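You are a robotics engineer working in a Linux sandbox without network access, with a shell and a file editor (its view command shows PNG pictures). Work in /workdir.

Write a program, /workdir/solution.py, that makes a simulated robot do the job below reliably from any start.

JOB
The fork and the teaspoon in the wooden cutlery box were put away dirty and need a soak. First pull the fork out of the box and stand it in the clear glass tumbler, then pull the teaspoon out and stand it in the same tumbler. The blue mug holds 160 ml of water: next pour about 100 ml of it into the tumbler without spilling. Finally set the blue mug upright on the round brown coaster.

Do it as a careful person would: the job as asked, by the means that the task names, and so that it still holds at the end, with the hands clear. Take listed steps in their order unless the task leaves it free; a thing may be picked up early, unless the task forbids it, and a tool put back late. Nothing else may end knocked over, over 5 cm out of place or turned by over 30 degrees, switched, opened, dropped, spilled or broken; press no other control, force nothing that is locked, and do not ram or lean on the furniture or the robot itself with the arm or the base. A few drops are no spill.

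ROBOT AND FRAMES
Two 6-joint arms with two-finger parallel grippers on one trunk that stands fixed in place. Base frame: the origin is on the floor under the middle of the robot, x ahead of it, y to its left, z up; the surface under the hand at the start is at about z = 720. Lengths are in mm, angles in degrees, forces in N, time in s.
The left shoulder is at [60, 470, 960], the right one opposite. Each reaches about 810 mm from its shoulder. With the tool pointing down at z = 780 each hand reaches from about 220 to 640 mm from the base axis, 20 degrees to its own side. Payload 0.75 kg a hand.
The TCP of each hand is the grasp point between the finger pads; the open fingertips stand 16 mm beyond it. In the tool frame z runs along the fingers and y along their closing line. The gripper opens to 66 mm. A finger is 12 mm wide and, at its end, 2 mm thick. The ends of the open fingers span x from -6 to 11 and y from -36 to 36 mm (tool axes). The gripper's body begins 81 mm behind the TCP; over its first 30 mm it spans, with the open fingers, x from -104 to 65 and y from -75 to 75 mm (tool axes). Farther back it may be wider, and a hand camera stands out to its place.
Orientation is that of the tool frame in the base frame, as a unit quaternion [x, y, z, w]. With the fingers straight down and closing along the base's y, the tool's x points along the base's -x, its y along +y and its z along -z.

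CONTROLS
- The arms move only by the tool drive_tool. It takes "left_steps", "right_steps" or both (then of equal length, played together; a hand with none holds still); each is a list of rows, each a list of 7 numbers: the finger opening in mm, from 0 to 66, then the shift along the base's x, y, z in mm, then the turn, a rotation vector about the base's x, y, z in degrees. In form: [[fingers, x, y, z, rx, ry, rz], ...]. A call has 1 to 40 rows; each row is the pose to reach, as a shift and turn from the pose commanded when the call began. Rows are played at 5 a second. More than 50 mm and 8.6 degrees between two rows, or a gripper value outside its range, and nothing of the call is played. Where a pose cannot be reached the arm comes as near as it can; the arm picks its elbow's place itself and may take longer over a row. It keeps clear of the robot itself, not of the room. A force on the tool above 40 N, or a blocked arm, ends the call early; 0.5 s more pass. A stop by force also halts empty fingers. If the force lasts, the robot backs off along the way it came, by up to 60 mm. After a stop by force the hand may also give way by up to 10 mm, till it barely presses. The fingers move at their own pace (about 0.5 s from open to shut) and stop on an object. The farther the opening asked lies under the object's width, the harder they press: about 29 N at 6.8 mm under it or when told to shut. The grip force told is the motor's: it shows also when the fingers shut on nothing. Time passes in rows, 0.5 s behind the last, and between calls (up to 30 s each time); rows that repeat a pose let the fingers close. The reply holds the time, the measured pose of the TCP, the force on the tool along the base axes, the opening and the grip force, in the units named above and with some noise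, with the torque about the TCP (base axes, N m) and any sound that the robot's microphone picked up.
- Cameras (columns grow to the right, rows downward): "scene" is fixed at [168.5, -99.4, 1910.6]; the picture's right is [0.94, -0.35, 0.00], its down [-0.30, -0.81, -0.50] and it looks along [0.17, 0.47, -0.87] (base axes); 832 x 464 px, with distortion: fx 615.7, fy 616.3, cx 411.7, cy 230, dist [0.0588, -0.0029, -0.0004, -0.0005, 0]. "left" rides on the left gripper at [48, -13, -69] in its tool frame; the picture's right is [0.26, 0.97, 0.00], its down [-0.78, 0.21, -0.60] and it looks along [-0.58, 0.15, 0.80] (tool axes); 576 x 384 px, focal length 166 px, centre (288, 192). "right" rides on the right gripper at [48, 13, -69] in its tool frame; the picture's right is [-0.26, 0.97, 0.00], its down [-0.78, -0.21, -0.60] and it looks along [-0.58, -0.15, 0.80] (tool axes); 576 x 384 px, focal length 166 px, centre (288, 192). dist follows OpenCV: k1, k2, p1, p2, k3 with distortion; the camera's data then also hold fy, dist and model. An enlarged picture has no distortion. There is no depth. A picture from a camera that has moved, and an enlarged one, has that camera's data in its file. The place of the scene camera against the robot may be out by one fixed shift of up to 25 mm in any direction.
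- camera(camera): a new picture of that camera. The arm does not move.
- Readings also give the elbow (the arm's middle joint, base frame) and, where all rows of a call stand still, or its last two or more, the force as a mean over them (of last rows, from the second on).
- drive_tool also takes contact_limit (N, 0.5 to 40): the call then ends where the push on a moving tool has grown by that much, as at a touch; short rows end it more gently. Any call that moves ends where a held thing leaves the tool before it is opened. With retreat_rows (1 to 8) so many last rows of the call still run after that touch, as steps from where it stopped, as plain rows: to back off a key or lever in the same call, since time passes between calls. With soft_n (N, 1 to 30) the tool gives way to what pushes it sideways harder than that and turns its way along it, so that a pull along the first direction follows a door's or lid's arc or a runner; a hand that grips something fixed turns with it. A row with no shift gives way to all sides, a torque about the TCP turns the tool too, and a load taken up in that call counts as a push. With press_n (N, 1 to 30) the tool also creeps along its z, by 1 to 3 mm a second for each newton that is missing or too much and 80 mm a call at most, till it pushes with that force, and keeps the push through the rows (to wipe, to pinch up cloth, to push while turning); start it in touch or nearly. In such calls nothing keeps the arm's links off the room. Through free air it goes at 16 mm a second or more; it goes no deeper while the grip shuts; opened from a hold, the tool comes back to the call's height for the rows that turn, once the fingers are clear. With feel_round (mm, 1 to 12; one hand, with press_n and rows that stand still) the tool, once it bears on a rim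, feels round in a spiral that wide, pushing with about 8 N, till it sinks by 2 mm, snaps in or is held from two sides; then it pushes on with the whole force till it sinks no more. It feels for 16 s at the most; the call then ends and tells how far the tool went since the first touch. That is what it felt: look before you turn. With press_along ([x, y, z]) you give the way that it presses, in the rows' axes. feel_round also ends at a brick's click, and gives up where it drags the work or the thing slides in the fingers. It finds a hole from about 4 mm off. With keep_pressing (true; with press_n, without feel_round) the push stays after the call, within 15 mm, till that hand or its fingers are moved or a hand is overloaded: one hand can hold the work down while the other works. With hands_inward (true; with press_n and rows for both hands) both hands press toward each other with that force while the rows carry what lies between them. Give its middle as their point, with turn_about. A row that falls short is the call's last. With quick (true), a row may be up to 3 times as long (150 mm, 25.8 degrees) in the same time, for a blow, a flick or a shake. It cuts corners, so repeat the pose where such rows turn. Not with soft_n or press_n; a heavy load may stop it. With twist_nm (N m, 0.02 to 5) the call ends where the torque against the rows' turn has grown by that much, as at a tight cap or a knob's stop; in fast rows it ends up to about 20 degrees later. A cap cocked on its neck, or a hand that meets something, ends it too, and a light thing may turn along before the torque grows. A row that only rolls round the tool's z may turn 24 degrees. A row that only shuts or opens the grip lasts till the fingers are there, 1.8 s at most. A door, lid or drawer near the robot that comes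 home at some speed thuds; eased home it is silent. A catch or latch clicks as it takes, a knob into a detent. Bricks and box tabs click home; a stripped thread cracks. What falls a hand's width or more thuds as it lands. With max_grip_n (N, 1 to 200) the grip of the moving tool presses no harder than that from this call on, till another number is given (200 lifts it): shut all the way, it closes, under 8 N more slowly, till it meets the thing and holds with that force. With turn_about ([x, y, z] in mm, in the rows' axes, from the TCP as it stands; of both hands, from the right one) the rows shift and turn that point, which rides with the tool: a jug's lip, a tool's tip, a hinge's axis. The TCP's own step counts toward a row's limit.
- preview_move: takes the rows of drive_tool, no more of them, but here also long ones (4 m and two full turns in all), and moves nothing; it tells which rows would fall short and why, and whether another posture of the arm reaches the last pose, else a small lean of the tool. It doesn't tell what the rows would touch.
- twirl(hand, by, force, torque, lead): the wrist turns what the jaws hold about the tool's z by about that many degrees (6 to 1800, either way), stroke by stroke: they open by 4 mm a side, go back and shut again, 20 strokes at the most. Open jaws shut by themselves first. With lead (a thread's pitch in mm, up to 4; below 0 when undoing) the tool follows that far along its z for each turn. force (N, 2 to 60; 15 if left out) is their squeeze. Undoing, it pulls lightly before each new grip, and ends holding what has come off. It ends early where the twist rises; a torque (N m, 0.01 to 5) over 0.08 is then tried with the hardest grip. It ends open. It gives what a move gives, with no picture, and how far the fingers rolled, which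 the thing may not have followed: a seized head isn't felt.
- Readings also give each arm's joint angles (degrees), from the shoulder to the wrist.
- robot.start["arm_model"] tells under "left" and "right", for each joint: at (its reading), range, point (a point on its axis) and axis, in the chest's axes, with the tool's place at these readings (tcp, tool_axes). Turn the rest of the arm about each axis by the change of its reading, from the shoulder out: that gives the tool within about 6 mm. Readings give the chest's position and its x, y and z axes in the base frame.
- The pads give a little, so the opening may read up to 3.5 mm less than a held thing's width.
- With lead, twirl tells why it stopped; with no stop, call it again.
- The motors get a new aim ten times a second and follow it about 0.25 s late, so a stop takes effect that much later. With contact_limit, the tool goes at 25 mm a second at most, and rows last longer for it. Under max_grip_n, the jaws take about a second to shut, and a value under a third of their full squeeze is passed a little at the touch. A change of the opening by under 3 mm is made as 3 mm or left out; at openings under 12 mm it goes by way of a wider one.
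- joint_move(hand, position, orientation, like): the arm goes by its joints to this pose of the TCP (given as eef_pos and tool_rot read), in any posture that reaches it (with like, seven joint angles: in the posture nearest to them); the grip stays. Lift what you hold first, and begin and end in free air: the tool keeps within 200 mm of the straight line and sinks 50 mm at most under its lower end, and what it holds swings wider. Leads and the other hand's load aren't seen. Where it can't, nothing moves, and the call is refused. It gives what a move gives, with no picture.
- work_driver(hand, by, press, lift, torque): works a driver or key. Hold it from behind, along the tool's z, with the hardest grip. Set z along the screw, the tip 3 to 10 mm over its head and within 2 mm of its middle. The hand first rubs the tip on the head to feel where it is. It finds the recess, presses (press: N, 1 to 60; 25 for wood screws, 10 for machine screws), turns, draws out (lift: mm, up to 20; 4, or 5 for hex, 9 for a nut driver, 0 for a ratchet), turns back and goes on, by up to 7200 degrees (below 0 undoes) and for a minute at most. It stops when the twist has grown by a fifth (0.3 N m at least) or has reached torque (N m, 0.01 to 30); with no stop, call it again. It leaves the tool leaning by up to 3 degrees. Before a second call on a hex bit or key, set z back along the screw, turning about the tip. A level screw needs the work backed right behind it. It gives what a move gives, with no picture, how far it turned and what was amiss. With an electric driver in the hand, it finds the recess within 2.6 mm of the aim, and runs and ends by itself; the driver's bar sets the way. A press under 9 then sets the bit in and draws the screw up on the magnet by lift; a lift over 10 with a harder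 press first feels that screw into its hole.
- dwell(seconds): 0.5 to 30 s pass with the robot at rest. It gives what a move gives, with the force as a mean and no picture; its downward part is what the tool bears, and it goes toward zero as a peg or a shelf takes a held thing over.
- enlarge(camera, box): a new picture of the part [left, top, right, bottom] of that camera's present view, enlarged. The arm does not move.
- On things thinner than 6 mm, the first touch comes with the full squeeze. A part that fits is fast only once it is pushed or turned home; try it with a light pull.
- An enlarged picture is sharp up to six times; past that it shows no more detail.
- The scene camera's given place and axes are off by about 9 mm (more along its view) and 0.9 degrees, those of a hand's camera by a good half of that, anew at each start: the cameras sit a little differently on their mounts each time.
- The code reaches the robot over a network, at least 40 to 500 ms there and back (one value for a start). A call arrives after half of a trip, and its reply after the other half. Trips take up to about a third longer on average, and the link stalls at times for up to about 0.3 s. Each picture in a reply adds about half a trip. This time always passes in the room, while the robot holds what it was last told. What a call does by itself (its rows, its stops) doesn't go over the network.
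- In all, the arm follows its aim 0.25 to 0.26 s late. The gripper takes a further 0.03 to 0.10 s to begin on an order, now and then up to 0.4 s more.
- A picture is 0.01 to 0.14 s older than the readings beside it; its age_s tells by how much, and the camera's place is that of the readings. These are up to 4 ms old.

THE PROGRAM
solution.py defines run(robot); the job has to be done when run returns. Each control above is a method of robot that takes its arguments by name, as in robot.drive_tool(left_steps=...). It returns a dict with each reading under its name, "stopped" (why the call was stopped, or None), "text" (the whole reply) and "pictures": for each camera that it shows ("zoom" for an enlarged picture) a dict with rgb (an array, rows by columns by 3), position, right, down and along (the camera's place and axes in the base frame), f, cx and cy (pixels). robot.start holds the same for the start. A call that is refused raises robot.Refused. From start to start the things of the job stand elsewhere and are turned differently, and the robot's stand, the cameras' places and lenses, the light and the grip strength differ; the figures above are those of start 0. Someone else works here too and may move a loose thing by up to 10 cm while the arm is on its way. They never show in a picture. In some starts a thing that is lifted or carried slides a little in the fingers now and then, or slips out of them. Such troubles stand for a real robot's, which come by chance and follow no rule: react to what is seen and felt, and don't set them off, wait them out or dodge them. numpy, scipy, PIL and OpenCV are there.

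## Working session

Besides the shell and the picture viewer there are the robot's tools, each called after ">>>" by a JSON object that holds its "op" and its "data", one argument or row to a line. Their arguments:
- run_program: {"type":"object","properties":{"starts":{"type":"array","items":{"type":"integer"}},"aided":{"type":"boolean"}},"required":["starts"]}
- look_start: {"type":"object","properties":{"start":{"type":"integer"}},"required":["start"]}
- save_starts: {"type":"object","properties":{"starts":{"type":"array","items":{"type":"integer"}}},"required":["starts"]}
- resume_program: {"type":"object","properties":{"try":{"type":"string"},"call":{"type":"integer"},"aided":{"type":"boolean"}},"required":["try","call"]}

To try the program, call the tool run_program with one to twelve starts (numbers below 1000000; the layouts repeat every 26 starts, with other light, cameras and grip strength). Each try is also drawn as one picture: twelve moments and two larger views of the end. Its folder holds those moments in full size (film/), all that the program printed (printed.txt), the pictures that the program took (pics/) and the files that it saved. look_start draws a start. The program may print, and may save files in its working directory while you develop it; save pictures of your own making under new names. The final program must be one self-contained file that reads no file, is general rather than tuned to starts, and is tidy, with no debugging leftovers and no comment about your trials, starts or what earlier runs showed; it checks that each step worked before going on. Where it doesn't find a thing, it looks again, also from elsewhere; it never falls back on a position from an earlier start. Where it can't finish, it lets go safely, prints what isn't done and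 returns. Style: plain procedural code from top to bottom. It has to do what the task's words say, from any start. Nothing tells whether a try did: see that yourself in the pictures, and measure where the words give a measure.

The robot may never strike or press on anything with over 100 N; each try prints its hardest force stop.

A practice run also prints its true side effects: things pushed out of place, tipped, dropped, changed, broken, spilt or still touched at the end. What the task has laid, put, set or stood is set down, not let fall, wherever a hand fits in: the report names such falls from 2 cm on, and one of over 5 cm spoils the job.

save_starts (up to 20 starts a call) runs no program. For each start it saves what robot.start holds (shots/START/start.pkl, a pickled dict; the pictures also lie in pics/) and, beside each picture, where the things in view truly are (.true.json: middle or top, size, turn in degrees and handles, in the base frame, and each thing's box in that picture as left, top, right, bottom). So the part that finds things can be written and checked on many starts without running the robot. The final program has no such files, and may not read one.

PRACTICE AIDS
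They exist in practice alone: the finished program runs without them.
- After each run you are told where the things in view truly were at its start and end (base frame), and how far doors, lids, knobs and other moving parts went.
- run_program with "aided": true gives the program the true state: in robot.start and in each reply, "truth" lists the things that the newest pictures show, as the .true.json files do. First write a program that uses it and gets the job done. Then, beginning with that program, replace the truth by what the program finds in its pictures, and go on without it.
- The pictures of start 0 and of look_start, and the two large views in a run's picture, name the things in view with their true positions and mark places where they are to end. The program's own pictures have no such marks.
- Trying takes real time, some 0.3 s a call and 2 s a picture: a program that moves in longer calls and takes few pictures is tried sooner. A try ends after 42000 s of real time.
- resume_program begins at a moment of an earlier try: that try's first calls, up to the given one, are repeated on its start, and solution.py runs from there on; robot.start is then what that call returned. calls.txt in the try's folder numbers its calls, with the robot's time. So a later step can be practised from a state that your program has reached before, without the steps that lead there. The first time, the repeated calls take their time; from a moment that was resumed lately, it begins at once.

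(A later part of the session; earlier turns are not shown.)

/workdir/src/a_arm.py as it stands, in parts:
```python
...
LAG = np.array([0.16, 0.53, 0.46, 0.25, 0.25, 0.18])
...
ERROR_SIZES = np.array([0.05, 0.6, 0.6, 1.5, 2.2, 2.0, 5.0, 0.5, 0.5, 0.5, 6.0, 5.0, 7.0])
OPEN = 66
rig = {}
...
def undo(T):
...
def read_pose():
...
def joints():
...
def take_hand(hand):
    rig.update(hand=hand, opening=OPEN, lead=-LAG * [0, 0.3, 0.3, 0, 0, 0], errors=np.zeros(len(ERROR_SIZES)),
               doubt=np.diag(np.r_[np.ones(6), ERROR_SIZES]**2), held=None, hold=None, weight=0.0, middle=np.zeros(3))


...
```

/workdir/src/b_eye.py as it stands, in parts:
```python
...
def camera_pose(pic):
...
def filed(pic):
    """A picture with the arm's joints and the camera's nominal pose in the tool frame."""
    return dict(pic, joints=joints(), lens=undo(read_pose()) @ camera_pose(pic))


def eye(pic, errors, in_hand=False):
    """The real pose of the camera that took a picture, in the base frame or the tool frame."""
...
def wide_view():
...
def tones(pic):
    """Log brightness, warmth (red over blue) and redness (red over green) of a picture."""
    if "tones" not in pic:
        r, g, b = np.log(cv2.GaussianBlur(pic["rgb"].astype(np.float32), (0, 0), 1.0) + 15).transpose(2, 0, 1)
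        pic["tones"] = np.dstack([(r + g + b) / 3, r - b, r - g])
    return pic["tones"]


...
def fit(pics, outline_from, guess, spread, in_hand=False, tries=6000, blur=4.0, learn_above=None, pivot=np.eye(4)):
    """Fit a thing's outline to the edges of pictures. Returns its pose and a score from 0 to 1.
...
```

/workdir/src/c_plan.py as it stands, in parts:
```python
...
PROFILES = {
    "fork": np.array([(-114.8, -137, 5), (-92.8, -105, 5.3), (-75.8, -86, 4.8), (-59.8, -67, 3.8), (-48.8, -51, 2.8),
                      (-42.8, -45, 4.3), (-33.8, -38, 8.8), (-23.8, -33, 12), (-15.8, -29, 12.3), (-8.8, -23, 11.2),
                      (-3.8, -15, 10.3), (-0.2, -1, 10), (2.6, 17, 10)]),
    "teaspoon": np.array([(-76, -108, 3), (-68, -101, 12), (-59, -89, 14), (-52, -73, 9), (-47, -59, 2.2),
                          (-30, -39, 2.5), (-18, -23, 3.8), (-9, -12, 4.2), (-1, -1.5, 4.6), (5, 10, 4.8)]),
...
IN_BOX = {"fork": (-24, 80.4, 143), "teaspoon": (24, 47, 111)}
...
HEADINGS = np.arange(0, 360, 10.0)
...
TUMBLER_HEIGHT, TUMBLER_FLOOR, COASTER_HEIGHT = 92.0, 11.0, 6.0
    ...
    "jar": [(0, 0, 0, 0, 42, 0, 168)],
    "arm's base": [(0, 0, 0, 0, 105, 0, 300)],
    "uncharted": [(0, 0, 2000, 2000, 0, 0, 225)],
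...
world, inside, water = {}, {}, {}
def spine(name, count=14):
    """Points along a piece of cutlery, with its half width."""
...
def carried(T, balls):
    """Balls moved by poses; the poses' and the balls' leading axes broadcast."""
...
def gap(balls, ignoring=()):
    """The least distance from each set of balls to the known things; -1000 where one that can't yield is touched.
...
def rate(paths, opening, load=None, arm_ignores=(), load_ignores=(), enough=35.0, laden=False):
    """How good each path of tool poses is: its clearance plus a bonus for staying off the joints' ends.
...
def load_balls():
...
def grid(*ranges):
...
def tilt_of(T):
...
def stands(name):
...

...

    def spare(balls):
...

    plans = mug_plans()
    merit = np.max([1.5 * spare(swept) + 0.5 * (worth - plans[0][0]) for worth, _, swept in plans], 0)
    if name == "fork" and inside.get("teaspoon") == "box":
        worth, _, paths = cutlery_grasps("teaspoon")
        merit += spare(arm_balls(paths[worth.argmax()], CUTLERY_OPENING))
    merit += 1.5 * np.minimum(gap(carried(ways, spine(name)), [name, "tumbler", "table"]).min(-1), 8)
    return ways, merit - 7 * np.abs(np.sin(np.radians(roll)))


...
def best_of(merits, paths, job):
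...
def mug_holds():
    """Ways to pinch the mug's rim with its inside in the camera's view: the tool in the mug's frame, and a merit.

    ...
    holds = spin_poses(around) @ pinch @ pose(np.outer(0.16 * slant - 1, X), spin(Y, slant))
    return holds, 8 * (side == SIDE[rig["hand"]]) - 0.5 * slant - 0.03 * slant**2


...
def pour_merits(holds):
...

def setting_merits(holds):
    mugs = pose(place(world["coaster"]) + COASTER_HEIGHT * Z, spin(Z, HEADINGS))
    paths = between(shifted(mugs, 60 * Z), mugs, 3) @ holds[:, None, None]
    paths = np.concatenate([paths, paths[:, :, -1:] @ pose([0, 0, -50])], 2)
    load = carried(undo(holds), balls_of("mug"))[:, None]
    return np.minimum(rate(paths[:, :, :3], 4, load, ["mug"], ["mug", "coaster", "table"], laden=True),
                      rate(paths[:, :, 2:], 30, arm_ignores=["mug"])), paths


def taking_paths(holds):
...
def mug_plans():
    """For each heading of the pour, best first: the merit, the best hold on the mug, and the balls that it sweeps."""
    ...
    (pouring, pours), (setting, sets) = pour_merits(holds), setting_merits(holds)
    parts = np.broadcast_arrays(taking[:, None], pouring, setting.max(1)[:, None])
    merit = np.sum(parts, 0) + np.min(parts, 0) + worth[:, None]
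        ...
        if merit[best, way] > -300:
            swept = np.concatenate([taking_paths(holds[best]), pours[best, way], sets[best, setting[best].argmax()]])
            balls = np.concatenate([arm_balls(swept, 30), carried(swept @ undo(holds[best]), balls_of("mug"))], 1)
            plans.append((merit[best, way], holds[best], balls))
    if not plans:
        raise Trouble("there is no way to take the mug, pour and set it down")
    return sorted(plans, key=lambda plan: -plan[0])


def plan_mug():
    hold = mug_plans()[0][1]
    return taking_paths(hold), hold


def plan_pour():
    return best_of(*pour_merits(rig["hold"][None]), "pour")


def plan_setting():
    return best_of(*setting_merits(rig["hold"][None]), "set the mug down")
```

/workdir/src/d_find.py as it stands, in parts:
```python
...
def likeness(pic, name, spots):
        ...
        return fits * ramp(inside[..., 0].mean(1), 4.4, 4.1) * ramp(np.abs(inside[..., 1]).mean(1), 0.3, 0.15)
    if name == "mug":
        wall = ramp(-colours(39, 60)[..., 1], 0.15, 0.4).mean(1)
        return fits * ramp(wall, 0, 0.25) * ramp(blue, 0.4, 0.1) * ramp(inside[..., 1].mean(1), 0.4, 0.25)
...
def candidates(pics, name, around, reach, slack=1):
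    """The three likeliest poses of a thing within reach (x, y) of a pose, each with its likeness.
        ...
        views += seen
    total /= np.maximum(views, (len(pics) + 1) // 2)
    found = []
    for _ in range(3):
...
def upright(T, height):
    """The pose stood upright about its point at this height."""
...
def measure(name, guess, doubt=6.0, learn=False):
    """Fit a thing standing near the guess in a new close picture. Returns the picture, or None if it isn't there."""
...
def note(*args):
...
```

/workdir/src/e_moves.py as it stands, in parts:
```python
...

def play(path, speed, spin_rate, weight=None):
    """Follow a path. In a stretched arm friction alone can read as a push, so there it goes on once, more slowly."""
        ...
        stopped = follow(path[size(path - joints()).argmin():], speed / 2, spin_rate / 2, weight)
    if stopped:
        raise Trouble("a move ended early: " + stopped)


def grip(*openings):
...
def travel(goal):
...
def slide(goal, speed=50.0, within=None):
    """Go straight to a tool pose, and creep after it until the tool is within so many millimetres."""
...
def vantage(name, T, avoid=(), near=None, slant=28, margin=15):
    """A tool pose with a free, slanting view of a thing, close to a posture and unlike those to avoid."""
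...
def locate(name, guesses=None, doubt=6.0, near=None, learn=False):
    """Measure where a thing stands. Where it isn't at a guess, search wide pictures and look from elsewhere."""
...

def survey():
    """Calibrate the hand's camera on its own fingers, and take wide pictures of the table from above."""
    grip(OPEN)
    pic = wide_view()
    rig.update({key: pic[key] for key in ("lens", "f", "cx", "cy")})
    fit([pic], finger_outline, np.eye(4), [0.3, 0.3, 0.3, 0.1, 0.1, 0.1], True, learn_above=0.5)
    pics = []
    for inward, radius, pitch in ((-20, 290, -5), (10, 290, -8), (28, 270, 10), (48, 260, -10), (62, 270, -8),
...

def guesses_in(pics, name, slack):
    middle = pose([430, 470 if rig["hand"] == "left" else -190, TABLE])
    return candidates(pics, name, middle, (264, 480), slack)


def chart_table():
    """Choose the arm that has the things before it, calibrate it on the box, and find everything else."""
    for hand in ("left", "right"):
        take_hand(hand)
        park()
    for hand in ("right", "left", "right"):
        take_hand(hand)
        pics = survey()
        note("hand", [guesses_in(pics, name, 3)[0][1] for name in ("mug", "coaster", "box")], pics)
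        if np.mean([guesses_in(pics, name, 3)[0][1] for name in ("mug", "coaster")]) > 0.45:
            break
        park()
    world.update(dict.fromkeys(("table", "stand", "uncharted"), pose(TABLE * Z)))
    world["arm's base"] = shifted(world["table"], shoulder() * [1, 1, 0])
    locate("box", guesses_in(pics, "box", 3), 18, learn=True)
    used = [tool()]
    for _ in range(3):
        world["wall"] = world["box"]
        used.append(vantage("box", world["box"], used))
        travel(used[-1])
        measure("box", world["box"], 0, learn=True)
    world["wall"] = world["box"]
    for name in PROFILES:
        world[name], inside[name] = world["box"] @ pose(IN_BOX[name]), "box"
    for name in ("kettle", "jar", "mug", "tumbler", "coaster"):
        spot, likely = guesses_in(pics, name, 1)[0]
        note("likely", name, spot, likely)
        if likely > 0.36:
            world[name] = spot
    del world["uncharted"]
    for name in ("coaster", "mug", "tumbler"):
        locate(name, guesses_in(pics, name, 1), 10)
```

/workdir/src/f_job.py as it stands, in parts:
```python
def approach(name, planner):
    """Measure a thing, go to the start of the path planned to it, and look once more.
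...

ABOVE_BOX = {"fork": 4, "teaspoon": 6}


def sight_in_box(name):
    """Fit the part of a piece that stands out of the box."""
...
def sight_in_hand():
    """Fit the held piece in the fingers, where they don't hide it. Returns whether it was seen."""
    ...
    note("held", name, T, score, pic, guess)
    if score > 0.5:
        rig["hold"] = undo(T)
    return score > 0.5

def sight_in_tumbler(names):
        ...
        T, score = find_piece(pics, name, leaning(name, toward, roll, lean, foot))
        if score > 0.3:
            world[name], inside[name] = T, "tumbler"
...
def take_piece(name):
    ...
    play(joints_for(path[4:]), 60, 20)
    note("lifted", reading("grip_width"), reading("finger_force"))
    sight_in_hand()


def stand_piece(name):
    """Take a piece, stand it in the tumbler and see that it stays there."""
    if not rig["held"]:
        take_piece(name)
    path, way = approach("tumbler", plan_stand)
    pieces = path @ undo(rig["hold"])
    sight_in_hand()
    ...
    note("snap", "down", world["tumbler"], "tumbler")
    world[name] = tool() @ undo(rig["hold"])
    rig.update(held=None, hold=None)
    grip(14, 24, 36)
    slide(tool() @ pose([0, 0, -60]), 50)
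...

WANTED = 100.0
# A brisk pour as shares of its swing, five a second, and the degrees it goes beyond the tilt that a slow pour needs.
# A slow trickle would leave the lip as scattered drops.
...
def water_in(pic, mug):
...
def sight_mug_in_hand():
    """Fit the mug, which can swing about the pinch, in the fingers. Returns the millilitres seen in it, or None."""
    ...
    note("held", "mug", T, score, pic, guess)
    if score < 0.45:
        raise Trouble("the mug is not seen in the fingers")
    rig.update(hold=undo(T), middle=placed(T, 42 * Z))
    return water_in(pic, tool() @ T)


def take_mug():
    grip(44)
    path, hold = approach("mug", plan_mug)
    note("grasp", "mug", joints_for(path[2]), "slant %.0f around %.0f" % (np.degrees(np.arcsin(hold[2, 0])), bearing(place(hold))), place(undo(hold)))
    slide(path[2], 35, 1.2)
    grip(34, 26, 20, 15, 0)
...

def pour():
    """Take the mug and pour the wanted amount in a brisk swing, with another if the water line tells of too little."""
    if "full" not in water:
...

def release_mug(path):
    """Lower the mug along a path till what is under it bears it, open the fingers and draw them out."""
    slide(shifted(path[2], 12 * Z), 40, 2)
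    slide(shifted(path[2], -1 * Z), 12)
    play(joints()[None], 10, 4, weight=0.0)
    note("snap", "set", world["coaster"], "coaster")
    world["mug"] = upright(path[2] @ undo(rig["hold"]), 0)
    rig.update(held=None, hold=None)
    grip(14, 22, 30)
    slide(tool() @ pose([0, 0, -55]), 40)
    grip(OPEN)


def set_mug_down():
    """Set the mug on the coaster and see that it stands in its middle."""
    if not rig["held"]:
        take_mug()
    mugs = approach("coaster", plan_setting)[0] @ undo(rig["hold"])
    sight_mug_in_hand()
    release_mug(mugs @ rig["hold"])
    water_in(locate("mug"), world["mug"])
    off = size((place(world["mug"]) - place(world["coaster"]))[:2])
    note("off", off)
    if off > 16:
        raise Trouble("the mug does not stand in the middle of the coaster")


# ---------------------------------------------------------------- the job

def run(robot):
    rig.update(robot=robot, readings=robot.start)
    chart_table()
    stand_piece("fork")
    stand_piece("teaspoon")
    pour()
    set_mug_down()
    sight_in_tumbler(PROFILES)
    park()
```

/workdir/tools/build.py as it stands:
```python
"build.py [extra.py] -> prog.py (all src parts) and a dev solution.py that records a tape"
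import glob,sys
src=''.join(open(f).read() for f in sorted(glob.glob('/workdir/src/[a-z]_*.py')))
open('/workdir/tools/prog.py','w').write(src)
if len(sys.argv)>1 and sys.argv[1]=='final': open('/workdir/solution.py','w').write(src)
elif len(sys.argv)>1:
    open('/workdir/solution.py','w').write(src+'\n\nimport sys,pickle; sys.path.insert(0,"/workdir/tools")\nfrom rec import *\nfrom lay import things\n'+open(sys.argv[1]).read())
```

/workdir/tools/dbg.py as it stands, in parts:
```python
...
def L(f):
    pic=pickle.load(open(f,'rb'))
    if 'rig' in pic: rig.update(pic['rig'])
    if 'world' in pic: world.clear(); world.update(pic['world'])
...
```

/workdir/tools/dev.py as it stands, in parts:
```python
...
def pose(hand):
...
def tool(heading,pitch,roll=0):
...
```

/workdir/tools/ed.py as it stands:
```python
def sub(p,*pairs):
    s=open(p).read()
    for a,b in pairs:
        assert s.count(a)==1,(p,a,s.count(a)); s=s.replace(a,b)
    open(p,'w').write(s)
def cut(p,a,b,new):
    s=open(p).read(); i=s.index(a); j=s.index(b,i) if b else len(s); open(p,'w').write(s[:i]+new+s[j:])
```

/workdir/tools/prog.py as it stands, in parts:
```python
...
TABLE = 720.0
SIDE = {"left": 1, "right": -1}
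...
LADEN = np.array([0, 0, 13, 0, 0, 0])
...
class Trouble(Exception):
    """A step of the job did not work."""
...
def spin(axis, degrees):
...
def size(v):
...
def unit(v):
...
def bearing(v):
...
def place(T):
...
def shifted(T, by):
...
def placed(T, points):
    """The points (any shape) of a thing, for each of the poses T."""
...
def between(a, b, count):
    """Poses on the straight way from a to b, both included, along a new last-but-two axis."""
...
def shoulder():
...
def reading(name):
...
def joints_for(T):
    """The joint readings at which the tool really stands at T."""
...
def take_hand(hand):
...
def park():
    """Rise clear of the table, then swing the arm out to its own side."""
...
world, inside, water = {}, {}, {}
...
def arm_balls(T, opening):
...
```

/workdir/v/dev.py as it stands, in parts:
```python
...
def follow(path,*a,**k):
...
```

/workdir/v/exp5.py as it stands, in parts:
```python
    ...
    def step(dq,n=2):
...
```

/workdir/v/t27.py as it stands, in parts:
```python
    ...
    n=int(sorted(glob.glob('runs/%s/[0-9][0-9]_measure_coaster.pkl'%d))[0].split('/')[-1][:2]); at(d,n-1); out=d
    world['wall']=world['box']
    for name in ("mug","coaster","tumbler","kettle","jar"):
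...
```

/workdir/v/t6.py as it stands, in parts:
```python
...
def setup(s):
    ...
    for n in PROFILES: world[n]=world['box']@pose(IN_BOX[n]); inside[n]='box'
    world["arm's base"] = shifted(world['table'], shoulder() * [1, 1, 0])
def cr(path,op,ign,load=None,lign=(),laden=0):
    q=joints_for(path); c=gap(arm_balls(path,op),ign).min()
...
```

```bash
cd /workdir && python3 - <<'E'
import sys; sys.path.insert(0,'tools')
from ed import *
sub('src/b_eye.py',('''    """A picture with the arm's joints and the camera's nominal pose in the tool frame."""
    return dict(pic, joints=joints(), lens=undo(read_pose()) @ camera_pose(pic))''','''    """A picture with the arm's joints, and the camera's colour balance and nominal pose in the tool frame."""
    return dict(pic, joints=joints(), balance=rig["balance"], lens=undo(read_pose()) @ camera_pose(pic))'''),
('''        r, g, b = np.log(cv2.GaussianBlur(pic["rgb"].astype(np.float32), (0, 0), 1.0) + 15).transpose(2, 0, 1)''',
'''        smooth = cv2.GaussianBlur(pic["rgb"] * np.float32(pic["balance"]), (0, 0), 1.0)
        r, g, b = np.log(smooth + 15).transpose(2, 0, 1)'''))
sub('src/a_arm.py',('''    rig.update(hand=hand, opening=OPEN, lead=-LAG * [0, 0.3, 0.3, 0, 0, 0], errors=np.zeros(len(ERROR_SIZES)),
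               doubt=np.diag(np.r_[np.ones(6), ERROR_SIZES]**2), held=None, hold=None, weight=0.0, middle=np.zeros(3))''',
'''    rig.update(hand=hand, opening=OPEN, lead=np.zeros(6), balance=np.ones(3), errors=np.zeros(len(ERROR_SIZES)),
               doubt=np.diag(np.r_[np.ones(6), ERROR_SIZES]**2), held=None, hold=None, weight=0.0, middle=np.zeros(3))'''))
sub('src/e_moves.py',('''def survey():
    """Calibrate the hand's camera on its own fingers, and take wide pictures of the table from above."""
    grip(OPEN)
    pic = wide_view()
    rig.update({key: pic[key] for key in ("lens", "f", "cx", "cy")})
    fit([pic], finger_outline, np.eye(4), [0.3, 0.3, 0.3, 0.1, 0.1, 0.1], True, learn_above=0.5)
''','''def calibrate_camera():
    """Find the hand camera's mount and colour cast from the grey fingers, which fill its picture's lower corners."""
    grip(OPEN)
    pic = wide_view()
    cast = np.roll(pic["rgb"], 110, 1)[-25:, :220].mean((0, 1)) / [1, 1.04, 1.08]
    rig.update({key: pic[key] for key in ("lens", "f", "cx", "cy")}, balance=cast.mean() / cast)
    fit([pic], finger_outline, np.eye(4), [0.3, 0.3, 0.3, 0.1, 0.1, 0.1], True, learn_above=0.5)


def survey():
    """Wide pictures of the table from above."""
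    calibrate_camera()
'''))
sub('tools/dbg.py',("    if 'rig' in pic:","    pic.setdefault('balance',np.ones(3))\n    if 'rig' in pic:"))
sub('v/t27.py',("    world['wall']=","    c=np.roll(pics[0]['rgb'],110,1)[-25:,:220].mean((0,1))/[1,1.04,1.08]; [p.update(balance=c.mean()/c) for p in pics]\n    world['wall']="))
E
python3 tools/build.py; time python3 v/t27.py
```

```text
024_start0 | mug 0.49/0.23 | coa 0.82/0.15 | tum 1.03/0.57 | ket 0.68/0.30 | jar 0.00/0.35
024_start3 | mug 0.74/0.35 | coa 0.59/0.03 | tum 0.99/0.46 | ket 0.66/0.28 | jar 0.74/0.22
024_start9 | mug 0.76/0.31 | coa 0.91/0.13 | tum 0.93/0.51 | ket 0.63/0.26 | jar 0.78/0.06
029_start0 | mug 0.52/0.23 | coa 0.83/0.14 | tum 1.04/0.54 | ket 0.66/0.30 | jar 0.00/0.39
029_start1 | mug 0.65/0.34 | coa 0.86/0.05 | tum 1.01/0.56 | ket 0.68/0.27 | jar 0.76/0.21
029_start11 | mug 0.94/0.39 | coa 0.83/0.45 | tum 0.74/0.52 | ket 0.00/0.33 | jar 0.00/0.81
029_start2 | mug 0.90/0.28 | coa 0.85/0.09 | tum 0.96/0.51 | ket 0.62/0.24 | jar 0.65/0.05
029_start5 | mug 0.56/0.24 | coa 0.77/0.04 | tum 0.95/0.40 | ket 0.60/0.27 | jar 0.71/0.24
029_start8 | mug 0.79/0.19 | coa 0.69/0.07 | tum 0.64/0.40 | ket 0.66/0.23 | jar 0.67/0.09
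031_start26 | mug 0.50/0.28 | coa 0.80/0.09 | tum 1.04/0.49 | ket 0.60/0.29 | jar 0.00/0.39
031_start27 | mug 0.82/0.33 | coa 0.78/0.05 | tum 1.02/0.47 | ket 0.63/0.26 | jar 0.74/0.23
031_start29 | mug 0.81/0.33 | coa 0.77/0.05 | tum 1.04/0.51 | ket 0.64/0.23 | jar 0.78/0.25
031_start30 | mug 0.84/0.31 | coa 0.73/0.09 | tum 1.00/0.45 | ket 0.59/0.22 | jar 0.00/0.62
031_start31 | mug 0.63/0.27 | coa 0.76/0.04 | tum 1.04/0.55 | ket 0.65/0.24 | jar 0.77/0.21
031_start34 | mug 0.95/0.35 | coa 0.86/0.10 | tum 0.72/0.50 | ket 0.64/0.25 | jar 0.72/0.12
031_start37 | mug 0.77/0.36 | coa 0.79/0.48 | tum 0.96/0.51 | ket 0.00/0.33 | jar 0.00/0.82
031_start40 | mug 0.68/0.29 | coa 0.69/0.07 | tum 1.06/0.51 | ket 0.64/0.29 | jar 0.78/0.12
031_start50 | mug 0.67/0.31 | coa 0.88/0.04 | tum 1.05/0.50 | ket 0.73/0.26 | jar 0.74/0.22
031_start51 | mug 0.69/0.25 | coa 0.57/0.06 | tum 0.90/0.48 | ket 0.63/0.25 | jar 0.60/0.04
real	0m40.960s
user	0m42.057s
sys	0m1.471s
```

```bash
cd /workdir && python3 - <<'E'
import sys; sys.path.insert(0,'tools')
from ed import *
sub('src/d_find.py',('''    total /= np.maximum(views, (len(pics) + 1) // 2)
''','''    vacant = gap(carried(spots, np.array([(0, 0, 50, 10.0)])), [name, "uncharted", *PROFILES]) > 0
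    total *= vacant / np.maximum(views, (len(pics) + 1) // 2)
'''))
p='src/c_plan.py'
sub(p,('''    "arm's base": [(0, 0, 0, 0, 105, 0, 300)],''','''    "arms": [(60, 470, 0, 0, 105, 0, 300), (60, -470, 0, 0, 105, 0, 300)],'''),
('''    plans = mug_plans()
    merit = np.max([1.5 * spare(swept) + 0.5 * (worth - plans[0][0]) for worth, _, swept in plans], 0)
''','''    merit, plans = -7 * np.abs(np.sin(np.radians(roll))), mug_plans()
    if plans:
        merit += np.max([1.5 * spare(swept) + 0.5 * (worth - plans[0][0]) for worth, _, swept in plans], 0)
'''),
('''    merit += 1.5 * np.minimum(gap(carried(ways, spine(name)), [name, "tumbler", "table"]).min(-1), 8)
    return ways, merit - 7 * np.abs(np.sin(np.radians(roll)))''','''    return ways, merit + 1.5 * np.minimum(gap(carried(ways, spine(name)), [name, "tumbler", "table"]).min(-1), 8)'''),
('''def setting_merits(holds):
    mugs = pose(place(world["coaster"]) + COASTER_HEIGHT * Z, spin(Z, HEADINGS))
''','''def on_coaster():
    return place(world["coaster"]) + COASTER_HEIGHT * Z


def free_spot(hands):
    """A place on the table with room around it, where these hands can lift the mug."""
    x, y = grid(np.arange(230, 500, 10.0), np.arange(-700, 701, 10.0))
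    merit = np.minimum(gap(np.c_[x, y, 0 * x + TABLE, 0 * x + 40][:, None], ["mug", "table", "uncharted"]), 80)
    for hand in hands:
        merit -= 0.6 * np.maximum(np.abs(np.hypot(x - 60, y - 470 * SIDE[hand]) - 400) - 100, 0)
    merit -= 0.02 * size(np.c_[x, y] - place(world["tumbler"])[:2])
    return np.array([x[merit.argmax()], y[merit.argmax()], TABLE])


def setting_merits(holds, spot):
    mugs = pose(spot, spin(Z, HEADINGS))
'''),
('setting_merits(holds)\n','setting_merits(holds, on_coaster())\n'),
('''    if not plans:
        raise Trouble("there is no way to take the mug, pour and set it down")
    return sorted''','''    return sorted'''))
cut(p,'def plan_mug():',None,'''def plan_mug():
    plans = mug_plans()
    if not plans:
        raise Trouble("there is no way to take the mug, pour and set it down")
    return taking_paths(plans[0][1]), plans[0][1]


def plan_fetch(spot):
    """A way to take the mug to a spot, pinching it on a side that doesn't face the uncharted things beyond it."""
    holds, worth = mug_holds()
    beyond = (place(world["mug"] @ holds) - place(world["mug"])) @ unit(place(world["mug"]) - spot)
    merit = rate(taking_paths(holds), 44, arm_ignores=["mug"], laden=True) + setting_merits(holds, spot)[0].max(1)
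    return best_of(merit + worth - 2 * np.maximum(beyond - 8, 0), taking_paths(holds)[None], "fetch the mug")


def plan_pour():
    return best_of(*pour_merits(rig["hold"][None]), "pour")


def plan_setting(spot):
    return best_of(*setting_merits(rig["hold"][None], spot), "set the mug down")
''')
p='src/e_moves.py'
cut(p,'def guesses_in',None,'''def guesses_in(pics, name, slack):
    middle = pose([430, 470 if rig["hand"] == "left" else -250, TABLE])
    return candidates(pics, name, middle, (264, 540), slack)


def calibrate_arm(name):
    """Learn the arm's errors from three more views of a thing that has just been measured."""
    used = [tool()]
    for _ in range(3):
        used.append(vantage(name, world[name], used))
        travel(used[-1])
        measure(name, world[name], 0, learn=True)


def chart_table():
    """Choose the arm that has the things before it, calibrate it on the box, and find everything else."""
    world.clear()
    inside.clear()
    world.update(dict.fromkeys(("table", "stand", "arms", "uncharted"), pose(TABLE * Z)))
    for hand in ("left", "right"):
        take_hand(hand)
        park()
    for hand in ("right", "left", "right"):
        take_hand(hand)
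        pics = survey()
        note("hand", [guesses_in(pics, name, 3)[0][1] for name in ("mug", "coaster", "box")], pics)
        if np.mean([guesses_in(pics, name, 3)[0][1] for name in ("mug", "coaster")]) > 0.4:
            break
        park()
    locate("box", guesses_in(pics, "box", 3), 18, learn=True)
    world["wall"] = world["box"]
    calibrate_arm("box")
    world["wall"] = world["box"]
    for name in PROFILES:
        world[name], inside[name] = world["box"] @ pose(IN_BOX[name]), "box"
    for name in ("kettle", "jar", "mug", "tumbler", "coaster"):
        spot, likely = guesses_in(pics, name, 1)[0]
        note("likely", name, spot, likely)
        if likely > 0.44:
            world[name] = spot
    del world["uncharted"]
    for name in ("coaster", "mug", "tumbler"):
        locate(name, guesses_in(pics, name, 1), 10)
''')
sub(p,('            if name == "mug":\n','            if name == "mug" and not learn:\n'),
('''    if stopped:
        raise Trouble("a move ended early: " + stopped)
''','''    if stopped and "left the tool" in stopped and rig["held"]:
        part_with_load()
    if stopped:
        raise Trouble("a move ended early: " + stopped)
'''),
('''def play(path''','''def part_with_load():
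    """Record that the held thing is out of the fingers, and where it left them."""
    world[rig["held"]] = tool() @ undo(rig["hold"])
    if rig["held"] == "mug":
        world["mug"] = upright(world["mug"], 0)
        world["mug"][2, 3] = min(world["mug"][2, 3], TABLE + COASTER_HEIGHT)
    rig.update(held=None, hold=None, weight=0.0)


def play(path'''))
p='src/f_job.py'
sub(p,('''    if score > 0.5:
        rig["hold"] = undo(T)
    return score > 0.5''','''    if score > SEEN_IN_HAND[name]:
        rig["hold"] = undo(T)
    return score > SEEN_IN_HAND[name]'''),
('''ABOVE_BOX = {"fork": 4, "teaspoon": 6}
''','''ABOVE_BOX = {"fork": 4, "teaspoon": 6}
SEEN_IN_HAND = {"fork": 0.4, "teaspoon": 0.52}
SEEN_AT_REST = {"fork": 0.39, "teaspoon": 0.28}
'''),('if score > 0.3:','if score > SEEN_AT_REST[name]:'),
('''    note("lifted", reading("grip_width"), reading("finger_force"))
    sight_in_hand()
''','''    note("lifted", reading("grip_width"), reading("finger_force"), place(tool()) - place(path[-1]))
    if not sight_in_hand():
        world[name], inside[name] = T, "box"
        locate("box")
        if sight_in_box(name)[1] > 0.5:
            rig.update(held=None, hold=None)
            raise Trouble("the fingers missed the " + name)
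        del world[name], inside[name]
'''),
('''    world[name] = tool() @ undo(rig["hold"])
    rig.update(held=None, hold=None)
    grip(14, 24, 36)''','''    if sight_in_hand() and size((placed(tool() @ undo(rig["hold"]), foot) - place(world["tumbler"]))[:2]) > 48:
        play(joints_for(path[::-1]), 50, 20)
        raise Trouble("the %s went past the tumbler" % name)
    part_with_load()
    grip(14, 24, 36)'''),
('''    if score < 0.45:
        raise Trouble("the mug is not seen in the fingers")
    rig.update(hold=undo(T), middle=placed(T, 42 * Z))
''','''    if reading("grip_width") < 1:
        part_with_load()
        raise Trouble("the mug is not in the fingers")
    if score < 0.33:
        return None
    rig.update(hold=undo(T), middle=placed(T, 42 * Z))
'''),
('''def take_mug():
    grip(44)
    path, hold = approach("mug", plan_mug)
    note("grasp", "mug", joints_for(path[2]), "slant %.0f around %.0f" % (np.degrees(np.arcsin(hold[2, 0])), bearing(place(hold))), place(undo(hold)))
''','''def take_mug(planner):
    grip(44)
    path = approach("mug", planner)[0]
    note("grasp", "mug", joints_for(path[2]), "slant %.0f" % (180 - tilt_of(path[2])), place(undo(path[2]) @ world["mug"]))
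'''),
('''    if not rig["held"]:
        take_mug()
    heading =''','''    if not rig["held"]:
        fetch_mug()
        take_mug(plan_mug)
    heading ='''))
cut(p,'def release_mug',None,'''def set_mug_down():
    """Set the mug on the coaster and see that it stands in its middle."""
    if not rig["held"]:
        take_mug(plan_mug)
    release_mug(approach("coaster", lambda: plan_setting(on_coaster()))[0])
    water_in(locate("mug"), world["mug"])
    off = size((place(world["mug"]) - place(world["coaster"]))[:2])
    note("off", off)
    if off > 16:
        raise Trouble("the mug does not stand in the middle of the coaster")


# ---------------------------------------------------------------- the job

def back_off():
    """Draw empty fingers back from whatever they are near, or raise what they hold."""
    if rig["held"]:
        rise = np.clip(TABLE + 125 - carried(tool(), load_balls())[:, 2].min(), 0, 45 if rig["held"] == "mug" else 120)
        goal = shifted(tool(), rise * (Z + 0.15 * unit(shoulder() - place(tool()))))
    else:
        grip(max(rig["opening"], 30))
        goal = tool() @ pose([0, 0, -55 * (tool()[2, 3] < TABLE + 190)])
    follow(joints_for(between(tool(), goal, 6)), 40)


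def attempt(step, *things):
    """Do a step of the job, going on from wherever it had got to when it meets trouble."""
    for _ in range(3):
        try:
            return step(*things)
        except (Trouble, rig["robot"].Refused) as trouble:
            print("Trying again: %s." % trouble)
            note("retry", trouble)
            back_off()
    return step(*things)


def let_go():
    """Put whatever is still held on a free place of the table."""
    spot = free_spot([rig["hand"]])
    if rig["held"] == "mug":
        path = plan_setting(spot)[0]
        travel(path[0])
        release_mug(path)


def run(robot):
    rig.update(robot=robot, readings=robot.start)
    water.clear()
    to_do = ["fork into the tumbler", "teaspoon into the tumbler", "water into the tumbler", "mug onto the coaster"]
    try:
        attempt(chart_table)
        attempt(fetch_mug)
        attempt(stand_piece, "fork")
        to_do.pop(0)
        attempt(stand_piece, "teaspoon")
        to_do.pop(0)
        attempt(pour)
        to_do.pop(0)
        attempt(set_mug_down)
        to_do.pop(0)
    except (Trouble, robot.Refused) as trouble:
        print("Stopping: %s." % trouble)
        note("stop", trouble)
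        back_off()
        let_go()
    park()
    print("Not done: %s." % ", ".join(to_do) if to_do else "The job is done.")
''')
sub(p,('''def pour():
''','''def release_mug(path):
    """Lower the mug along a path till what is under it bears it, open the fingers and draw them out."""
    standing = path[2] @ undo(rig["hold"])
    sight_mug_in_hand()
    slide(shifted(standing, 12 * Z) @ rig["hold"], 40, 2)
    slide(shifted(standing, -1 * Z) @ rig["hold"], 12)
    play(joints()[None], 10, 4, weight=0.0)
    note("snap", "set", standing, "coaster")
    part_with_load()
    grip(14, 22, 30)
    slide(tool() @ pose([0, 0, -55]), 40)
    grip(OPEN)


def carry_mug(spot):
    """Take the mug and stand it on a spot of the table."""
    if not rig["held"]:
        take_mug(lambda: plan_fetch(spot))
    path = plan_setting(spot)[0]
    travel(path[0])
    release_mug(path)
    locate("mug")


def fetch_mug():
    """Where the mug stands too far out for the working arm to lift, have the other arm stand it between the two."""
    if size((place(world["mug"]) - shoulder())[:2]) < LIFTING_REACH:
        return
    park()
    worker = dict(rig)
    take_hand("left" if rig["hand"] == "right" else "right")
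    try:
        world["uncharted"] = world["table"]
        calibrate_camera()
        locate("mug", doubt=18, learn=True)
        calibrate_arm("mug")
        del world["uncharted"]
        attempt(carry_mug, free_spot(SIDE))
    finally:
        world.pop("uncharted", None)
        let_go()
        park()
        rig.update(worker, readings=rig["readings"])
    locate("mug", doubt=12)


def pour():
'''),('WANTED = 100.0\n','WANTED, LIFTING_REACH = 100.0, 585.0\n'))
sub('v/t6.py',("""    world["arm's base"] = shifted(world['table'], shoulder() * [1, 1, 0])
""","""    world["arms"] = world['table']
    if size((place(world["mug"]) - shoulder())[:2]) > LIFTING_REACH:
        spot=free_spot(SIDE); w=dict(rig); take_hand('left'); path,i=plan_fetch(spot); hold=mug_holds()[0][i]; m,p=setting_merits(hold[None],spot)
        print('  fetch',place(world['mug']),spot,'pinch',place(path[2])-place(world['mug']),'slant %.0f'%(180-tilt_of(path[2])),joints_for(path[2]).round(),joints_for(p[0,m.argmax(),2]).round(),HEADINGS[m.argmax()])
        rig.update(w); world['mug']=pose(spot,spin(Z,HEADINGS[m.argmax()]))
"""))
E
python3 tools/build.py v/dev.py; time python3 v/t6.py 1 3 5 14 24
```

```text
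  fetch [312.1 123.3 720. ] [250.   0. 720.] pinch [-28.7  20.6  75. ] slant 0 [ -56.   25.  109.    0.   45. -112.] [-64.  40.  82.   0.  58. -24.] 110.0Traceback (most recent call last):
  File "/workdir/v/t6.py", line 33, in <module>
    hold=mug_plans()[0][1]; pm,pp=pour_merits(hold[None]); sm,sp=setting_merits(hold[None]); load=carried(undo(hold),balls_of('mug'))
                                                                 ~~~~~~~~~~~~~~^^^^^^^^^^^^
TypeError: setting_merits() missing 1 required positional argument: 'spot'

real	0m3.932s
user	0m5.863s
sys	0m0.241s
```

```bash
cd /workdir && sed -i 's/sm,sp=setting_merits(hold\[None\])/sm,sp=setting_merits(hold[None],on_coaster())/' v/t6.py && time python3 v/t6.py 1 3 5 14 24
```

```text
  fetch [312.1 123.3 720. ] [250.   0. 720.] pinch [-28.7  20.6  75. ] slant 0 [ -56.   25.  109.    0.   45. -112.] [-64.  40.  82.   0.  58. -24.] 110.0
 1 | fork g35/ 4 v0.4 s18/23 lean 180/  30 | teas g11/ 5 v0.1 s26/19 lean  45/ 180 | mug g33/20 sl 20 pour 26/ 6 hd 140 set 55/ 4 [ 73.  43.  89. -52. 114.  40.] 2.6s
  fetch [353. 107. 720.] [250.  10. 720.] pinch [-35.2   2.8  75. ] slant 0 [ -54.   32.   97.    0.   51. -141.] [-63.  40.  81.   0.  59.  -3.] 120.0
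 3 | fork g36/11 v0.5 s55/ 3 lean 225/ 150 | teas g13/ 9 v0.4 s17/35 lean  60/  35 | mug g28/21 sl  0 pour 21/33 hd 160 set 38/20 [ 80.  32. 108. -75.  87.  46.] 3.0s
  fetch [276.3 132.2 720. ] [250.  20. 720.] pinch [-20.6 -28.7  75. ] slant 0 [-62.  28. 104.  -0.  48. 152.] [-63.  38.  86.   0.  56. -13.] 0.0
 5 | fork g36/13 v0.5 s51/19 lean 225/  30 | teas g 9/ 8 v0.4 s28/22 lean  30/ 135 | mug g32/20 sl-10 pour 30/19 hd 310 set 24/10 [ 36.  40.  93.  72.  93. -35.] 2.9s
  fetch [249.8  95.7 720. ] [250.   0. 720.] pinch [ 10.5 -33.7  75. ] slant 0 [-64.  34.  94.  -0.  53.  97.] [-64.  40.  82.   0.  58. -24.] 10.0
14 | fork g36/16 v0.6 s42/17 lean 240/  30 | teas g17/14 v0.5 s27/20 lean  30/ 180 | mug g36/23 sl -0 pour 34/25 hd 320 set 41/18 [ 32.  39.  94.  69.  95. -41.] 3.5s
  fetch [267.7 133.  720. ] [250.   0. 720.] pinch [ 23.8 -26.1  75. ] slant 0 [-57.  30. 100.  -0.  50.  79.] [-64.  40.  82.   0.  58. -24.] 10.0
24 | fork g36/15 v0.5 s41/21 lean  75/   0 | teas g17/ 5 v0.5 s27/13 lean 270/ 135 | mug g 5/29 sl 36 pour -3/ 1 hd 180 set  5/ 4 [ 73.  48.  83. -77. 102.  25.] 1.3s
real	0m18.378s
user	0m29.387s
sys	0m0.396s
```

```bash
cd /workdir && cat > v/t29.py <<'E'
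import sys; sys.path.insert(0,'v')
from t6 import *
for s in (24,1,8):
  setup(s); [world.pop(n) for n in PROFILES]
  for h in('right','left'):
    take_hand(h); holds,worth=mug_holds(); sl=(180-tilt_of(holds)).round()
    for lad in(13,5):
        LADEN[2]=lad; m,p=setting_merits(holds,on_coaster()); o=''
        for a in np.unique(sl):
            k=np.where(sl[:,None]==a,m,-2000); i,j=np.unravel_index(k.argmax(),k.shape)
            if k.max()>-100: o+=' | sl%d m%.0f q3 %.0f cl %.0f'%(a,k.max(),joints_for(p[i,j])[:,2].min(),gap(arm_balls(p[i,j],30),['mug']).min())
        print(s,h,lad,o)
E
python3 v/t29.py | grep -v fetch
```

```text
24 right 13  | sl36 m36 q3 66 cl 34
24 right 5  | sl28 m37 q3 57 cl 38 | sl36 m44 q3 66 cl 34
24 left 13  | sl28 m13 q3 63 cl 13 | sl36 m20 q3 66 cl 17
24 left 5  | sl20 m17 q3 56 cl 16 | sl28 m21 q3 57 cl 19 | sl36 m30 q3 59 cl 26
1 right 13  | sl20 m39 q3 67 cl 55 | sl28 m48 q3 76 cl 55 | sl36 m50 q3 80 cl 55
1 right 5  | sl10 m35 q3 55 cl 55 | sl20 m47 q3 67 cl 55 | sl28 m50 q3 71 cl 55 | sl36 m50 q3 71 cl 55
1 left 13  | sl28 m41 q3 69 cl 55 | sl36 m48 q3 76 cl 34
1 left 5  | sl20 m39 q3 59 cl 55 | sl28 m49 q3 69 cl 55 | sl36 m50 q3 75 cl 55
8 right 13  | sl20 m44 q3 72 cl 55 | sl28 m50 q3 80 cl 42 | sl36 m50 q3 79 cl 41
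8 right 5  | sl10 m41 q3 61 cl 55 | sl20 m50 q3 71 cl 35 | sl28 m50 q3 70 cl 45 | sl36 m50 q3 74 cl 47
8 left 13  | sl20 m38 q3 66 cl 36 | sl28 m46 q3 74 cl 49 | sl36 m50 q3 78 cl 42
8 left 5  | sl20 m46 q3 66 cl 36 | sl28 m50 q3 72 cl 38 | sl36 m50 q3 71 cl 55
```

```bash
cd /workdir && python3 - <<'E'
import sys; sys.path.insert(0,'tools')
from ed import *
p='src/c_plan.py'
sub(p,('def setting_merits(holds, spot):','def setting_merits(holds, spot, laden=1.0):'),
('''["mug", "coaster", "table"], laden=True)''','''["mug", "coaster", "table"], laden=laden)'''),
('''setting_merits(rig["hold"][None], spot), "set''','''setting_merits(rig["hold"][None], spot, 0.4), "set'''),
('def plan_fetch(spot)','def plan_carry(spot)'),('"fetch the mug"','"carry the mug"'),
('''    return holds, 8 * (side == SIDE[rig["hand"]]) - 0.5 * slant - 0.03 * slant**2''','''    handle_lever = np.abs(np.sin(np.radians(around)))
    return holds, 16 * (side == SIDE[rig["hand"]]) - 0.6 * slant * handle_lever - 0.03 * slant**2'''),
('''pouring, setting.max(1)[:, None])''','''pouring, np.maximum(setting.max(1), 0)[:, None])'''),
('''            swept = np.concatenate([taking_paths(holds[best]), pours[best, way], sets[best, setting[best].argmax()]])
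''','''            down = sets[best, setting[best].argmax(), :4 * (setting[best].max() > 0)]
            swept = np.concatenate([taking_paths(holds[best]), pours[best, way], down])
'''),
('''there is no way to take the mug, pour and set it down''','''there is no way to take the mug and pour'''))
sub('src/f_job.py',('plan_fetch','plan_carry'),
('''    """Set the mug on the coaster and see that it stands in its middle."""
    if not rig["held"]:
        take_mug(plan_mug)
''','''    """Set the mug on the coaster, with a new hold if this one won't reach, and see that it stands in its middle."""
    if rig["held"] and setting_merits(rig["hold"][None], on_coaster(), 0.4)[0].max() < 10:
        let_go()
    if not rig["held"]:
        take_mug(lambda: plan_carry(on_coaster()))
'''))
sub('v/t6.py',('plan_fetch','plan_carry'))
E
python3 tools/build.py v/dev.py; time python3 v/t6.py 1 4 24 | cut -c1-200
```

```text
  fetch [312.1 123.3 720. ] [250.   0. 720.] pinch [-28.7  20.6  75. ] slant 0 [ -56.   25.  109.    0.   45. -112.] [-64.  40.  82.   0.  58. -24.] 110.0
 1 | fork g35/ 4 v0.4 s18/23 lean 180/  30 | teas g11/ 5 v0.1 s26/19 lean  45/ 180 | mug g33/20 sl 20 pour 26/ 6 hd 140 set 55/ 4 [ 73.  43.  89. -52. 114.  40.] 2.8s
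 4 | fork g38/20 v0.9 s31/18 lean 240/   0 | teas g16/16 v0.8 s24/37 lean  90/   0 | mug g49/21 sl 10 pour 35/30 hd 160 set 54/26 [ 79.  25. 125. -69.  90.  52.] 4.0s
  fetch [267.7 133.  720. ] [250.   0. 720.] pinch [ 23.8 -26.1  75. ] slant 0 [-57.  30. 100.  -0.  50.  79.] [-64.  40.  82.   0.  58. -24.] 10.0
24 | fork g36/14 v0.4 s27/21 lean  75/   0 | teas g17/ 5 v0.5 s19/38 lean 120/   0 | mug g47/ 2 sl  0 pour 26/28 hd 180 set -1000/-51 [ 71.  29. 115. -98.  69.  48.] 1.9s
real	0m11.002s
user	0m17.431s
sys	0m0.477s
```

>>> {"op": "run_program", "data": {
  "starts": [50,27,37,30],
  "aided": true
}}

```text
start 50: the program ran to its end; ended at 515 s after 280 calls; force stops 0; side effects: none; picture: runs/032_start50/film.png
truly, at the start (base frame, mm): fork middle [609.0, -156.0, 804.0], turned 90.0 degrees; tumbler middle [339.0, -121.0, 766.0], turned 136.0 degrees; teaspoon middle [656.0, -170.0, 784.0], turned -92.0 degrees; mug middle [269.0, 114.0, 767.0], turned -86.0 degrees; coaster middle [479.0, 24.0, 723.0], turned 177.0 degrees; kettle lid middle [378.0, -316.0, 935.0], turned to -0.0 degrees (shut 0.0, open 82.0); kettle middle [355.0, -328.0, 835.0], turned -150.0 degrees; lid middle [463.0, 140.0, 873.0], turned -80.0 degrees; kettle base middle [381.0, -314.0, 730.0], turned -90.0 degrees; lid middle [494.0, 280.0, 930.0], turned -90.0 degrees; coffee jar middle [463.0, 140.0, 801.0], turned -80.0 degrees; kettle switch middle [289.0, -366.0, 757.0], turned to -0.0 degrees (shut 0.0, open 14.0); mug middle [313.0, 253.0, 767.0], turned -90.0 degrees; cutlery box middle [632.0, -180.0, 767.0], turned -90.0 degrees; water bottle middle [494.0, 280.0, 826.0], turned -90.0 degrees; sugar bowl lid middle [608.0, 100.0,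 796.0], turned -70.0 degrees
truly, at the end (base frame, mm): fork middle [342.0, -90.0, 809.0], turned 73.0 degrees; tumbler middle [339.0, -121.0, 766.0], turned 136.0 degrees; teaspoon middle [326.0, -133.0, 790.0], turned 1.0 degrees; mug middle [488.0, 9.0, 773.0], turned -48.0 degrees; coaster middle [479.0, 24.0, 723.0], turned 177.0 degrees; kettle lid middle [378.0, -316.0, 935.0], turned to -0.0 degrees (shut 0.0, open 82.0); lid middle [494.0, 280.0, 930.0], turned -90.0 degrees; kettle middle [355.0, -328.0, 835.0], turned -150.0 degrees; kettle switch middle [289.0, -366.0, 757.0], turned to -0.0 degrees (shut 0.0, open 14.0); mug middle [313.0, 253.0, 767.0], turned -90.0 degrees; water bottle middle [494.0, 280.0, 826.0], turned -90.0 degrees; kettle base middle [381.0, -314.0, 730.0], turned -90.0 degrees; lid middle [463.0, 140.0, 873.0], turned -80.0 degrees
truly, parts that move: kettle lid turns from 0 (shut) to 82 (open) degrees: -0 at the start, -0 to -0 on the way, -0 at the end; kettle switch turns from 0 (shut) to 14 (open) degrees: -0 at the start, -0 to -0 on the way, -0 at the end
The job is done.

start 27: the program ran to its end; ended at 551 s after 285 calls; force stops 1, the hardest at 40 N; side effects: none; picture: runs/032_start27/film.png
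truly, at the start (base frame, mm): fork middle [577.0, -63.0, 804.0], turned 90.0 degrees; tumbler middle [265.0, -172.0, 766.0], turned 53.0 degrees; teaspoon middle [624.0, -77.0, 784.0], turned -92.0 degrees; mug middle [295.0, 115.0, 767.0], turned -154.0 degrees; coaster middle [451.0, -13.0, 723.0], turned -137.0 degrees; lid middle [432.0, 234.0, 873.0], turned -80.0 degrees; coffee jar middle [432.0, 234.0, 801.0], turned -80.0 degrees; kettle lid middle [345.0, -415.0, 935.0], turned to -0.0 degrees (shut 0.0, open 82.0); lid middle [462.0, 374.0, 930.0], turned -90.0 degrees; sugar bowl lid middle [577.0, 193.0, 796.0], turned -70.0 degrees; water bottle middle [462.0, 374.0, 826.0], turned -90.0 degrees; mug middle [282.0, 346.0, 767.0], turned -90.0 degrees; sugar bowl middle [577.0, 193.0, 752.0], turned -70.0 degrees; lid middle [587.0, 353.0, 827.0], turned -85.0 degrees; kettle middle [322.0, -428.0, 835.0], turned -150.0 degrees; cutlery box middle [600.0, -87.0, 767.0], turned -90.0 degrees
truly, at the end (base frame, mm): fork middle [255.0, -199.0, 809.0], turned -118.0 degrees; tumbler middle [264.0, -171.0, 766.0], turned 52.0 degrees; teaspoon middle [278.0, -161.0, 787.0], turned -176.0 degrees; mug middle [380.0, -220.0, 767.0], turned 167.0 degrees; coaster middle [451.0, -13.0, 723.0], turned -137.0 degrees; kettle lid middle [345.0, -415.0, 935.0], turned to -0.0 degrees (shut 0.0, open 82.0); lid middle [462.0, 374.0, 930.0], turned -90.0 degrees; kettle middle [322.0, -428.0, 835.0], turned -150.0 degrees; lid middle [432.0, 234.0, 873.0], turned -80.0 degrees; water bottle middle [462.0, 374.0, 826.0], turned -90.0 degrees; kettle switch middle [256.0, -466.0, 757.0], turned to -0.0 degrees (shut 0.0, open 14.0); mug middle [282.0, 346.0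, 767.0], turned -90.0 degrees; kettle base middle [348.0, -413.0, 730.0], turned -90.0 degrees; lid middle [587.0, 353.0, 827.0], turned -85.0 degrees; coffee jar middle [432.0, 234.0, 801.0], turned -80.0 degrees
truly, parts that move: kettle lid turns from 0 (shut) to 82 (open) degrees: -0 at the start, -0 to -0 on the way, -0 at the end; kettle switch turns from 0 (shut) to 14 (open) degrees: -0 at the start, -0 to -0 on the way, -0 at the end
Trying again: a move ended early: stopped in row 7 (right hand): the held thing left the tool; the commanded pose is now the measured one.
Trying again: row 12 steps farther than a row can; nothing moved.
Trying again: row 12 steps farther than a row can; nothing moved.
Stopping: row 12 steps farther than a row can; nothing moved.
Not done: water into the tumbler, mug onto the coaster.

start 37: the program ran to its end; ended at 381 s after 189 calls; force stops 0; side effects: none; picture: runs/032_start37/film.png
truly, at the start (base frame, mm): fork middle [525.0, -279.0, 804.0], turned 84.0 degrees; tumbler middle [216.0, -238.0, 766.0], turned 104.0 degrees; teaspoon middle [570.0, -297.0, 784.0], turned -98.0 degrees; mug middle [252.0, -29.0, 767.0], turned -125.0 degrees; coaster middle [406.0, -230.0, 723.0], turned 82.0 degrees; kettle base middle [277.0, -446.0, 730.0], turned -96.0 degrees; mug middle [275.0, 159.0, 767.0], turned -96.0 degrees; kettle switch middle [527.0, -550.0, 784.0], turned to -0.0 degrees (shut 0.0, open 14.0); kettle middle [495.0, -651.0, 806.0], turned 64.0 degrees; kettle lid middle [478.0, -728.0, 874.0], turned to -0.0 degrees (shut 0.0, open 82.0); lid middle [457.0, 167.0, 930.0], turned -96.0 degrees; water bottle middle [457.0, 167.0, 826.0], turned -96.0 degrees; cutlery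 box middle [545.0, -305.0, 767.0], turned -96.0 degrees
truly, at the end (base frame, mm): fork middle [207.0, -267.0, 809.0], turned -115.0 degrees; tumbler middle [216.0, -238.0, 766.0], turned 104.0 degrees; teaspoon middle [223.0, -227.0, 788.0], turned -139.0 degrees; mug middle [423.0, -226.0, 773.0], turned 14.0 degrees; coaster middle [405.0, -230.0, 723.0], turned 82.0 degrees; lid middle [457.0, 167.0, 930.0], turned -96.0 degrees; kettle lid middle [478.0, -728.0, 874.0], turned to -0.0 degrees (shut 0.0, open 82.0); kettle base middle [277.0, -446.0, 730.0], turned -96.0 degrees; kettle switch middle [527.0, -550.0, 784.0], turned to -0.0 degrees (shut 0.0, open 14.0); kettle middle [495.0, -651.0, 806.0], turned 64.0 degrees
truly, parts that move: kettle switch turns from 0 (shut) to 14 (open) degrees: -0 at the start, -0 to -0 on the way, -0 at the end; kettle lid turns from 0 (shut) to 82 (open) degrees: -0 at the start, -0 to -0 on the way, -0 at the end
The job is done.

start 30: the program ran to its end; ended at 379 s after 189 calls; force stops 0; side effects: none; picture: runs/032_start30/film.png
truly, at the start (base frame, mm): fork middle [584.0, -274.0, 804.0], turned 86.0 degrees; tumbler middle [260.0, -237.0, 766.0], turned 40.0 degrees; teaspoon middle [630.0, -291.0, 784.0], turned -96.0 degrees; mug middle [258.0, -11.0, 767.0], turned -73.0 degrees; coaster middle [425.0, -271.0, 723.0], turned 150.0 degrees; kettle lid middle [336.0, -489.0, 935.0], turned to -0.0 degrees (shut 0.0, open 82.0); lid middle [462.0, 33.0, 873.0], turned -85.0 degrees; lid middle [503.0, 170.0, 930.0], turned -95.0 degrees; coffee jar middle [462.0, 33.0, 801.0], turned -85.0 degrees; mug middle [322.0, 156.0, 767.0], turned -95.0 degrees; kettle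 middle [312.0, -500.0, 835.0], turned -155.0 degrees; water bottle middle [503.0, 170.0, 826.0], turned -95.0 degrees; kettle base middle [339.0, -487.0, 730.0], turned -95.0 degrees; sugar bowl lid middle [604.0, -19.0, 796.0], turned -75.0 degrees; lid middle [626.0, 140.0, 827.0], turned -90.0 degrees; sugar bowl middle [604.0, -19.0, 752.0], turned -75.0 degrees
truly, at the end (base frame, mm): fork middle [248.0, -266.0, 809.0], turned -121.0 degrees; tumbler middle [260.0, -237.0, 766.0], turned 40.0 degrees; teaspoon middle [257.0, -223.0, 788.0], turned -106.0 degrees; mug middle [444.0, -270.0, 773.0], turned 0.0 degrees; coaster middle [426.0, -271.0, 723.0], turned 150.0 degrees; kettle lid middle [336.0, -489.0, 935.0], turned to -0.0 degrees (shut 0.0, open 82.0); kettle middle [312.0, -500.0, 835.0], turned -155.0 degrees; kettle base middle [339.0, -487.0, 730.0], turned -95.0 degrees; lid middle [503.0, 170.0, 930.0], turned -95.0 degrees
truly, parts that move: kettle lid turns from 0 (shut) to 82 (open) degrees: -0 at the start, -0 to -0 on the way, -0 at the end; kettle switch turns from 0 (shut) to 14 (open) degrees: -0 at the start, -0 to -0 on the way, -0 at the end
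The job is done.
```

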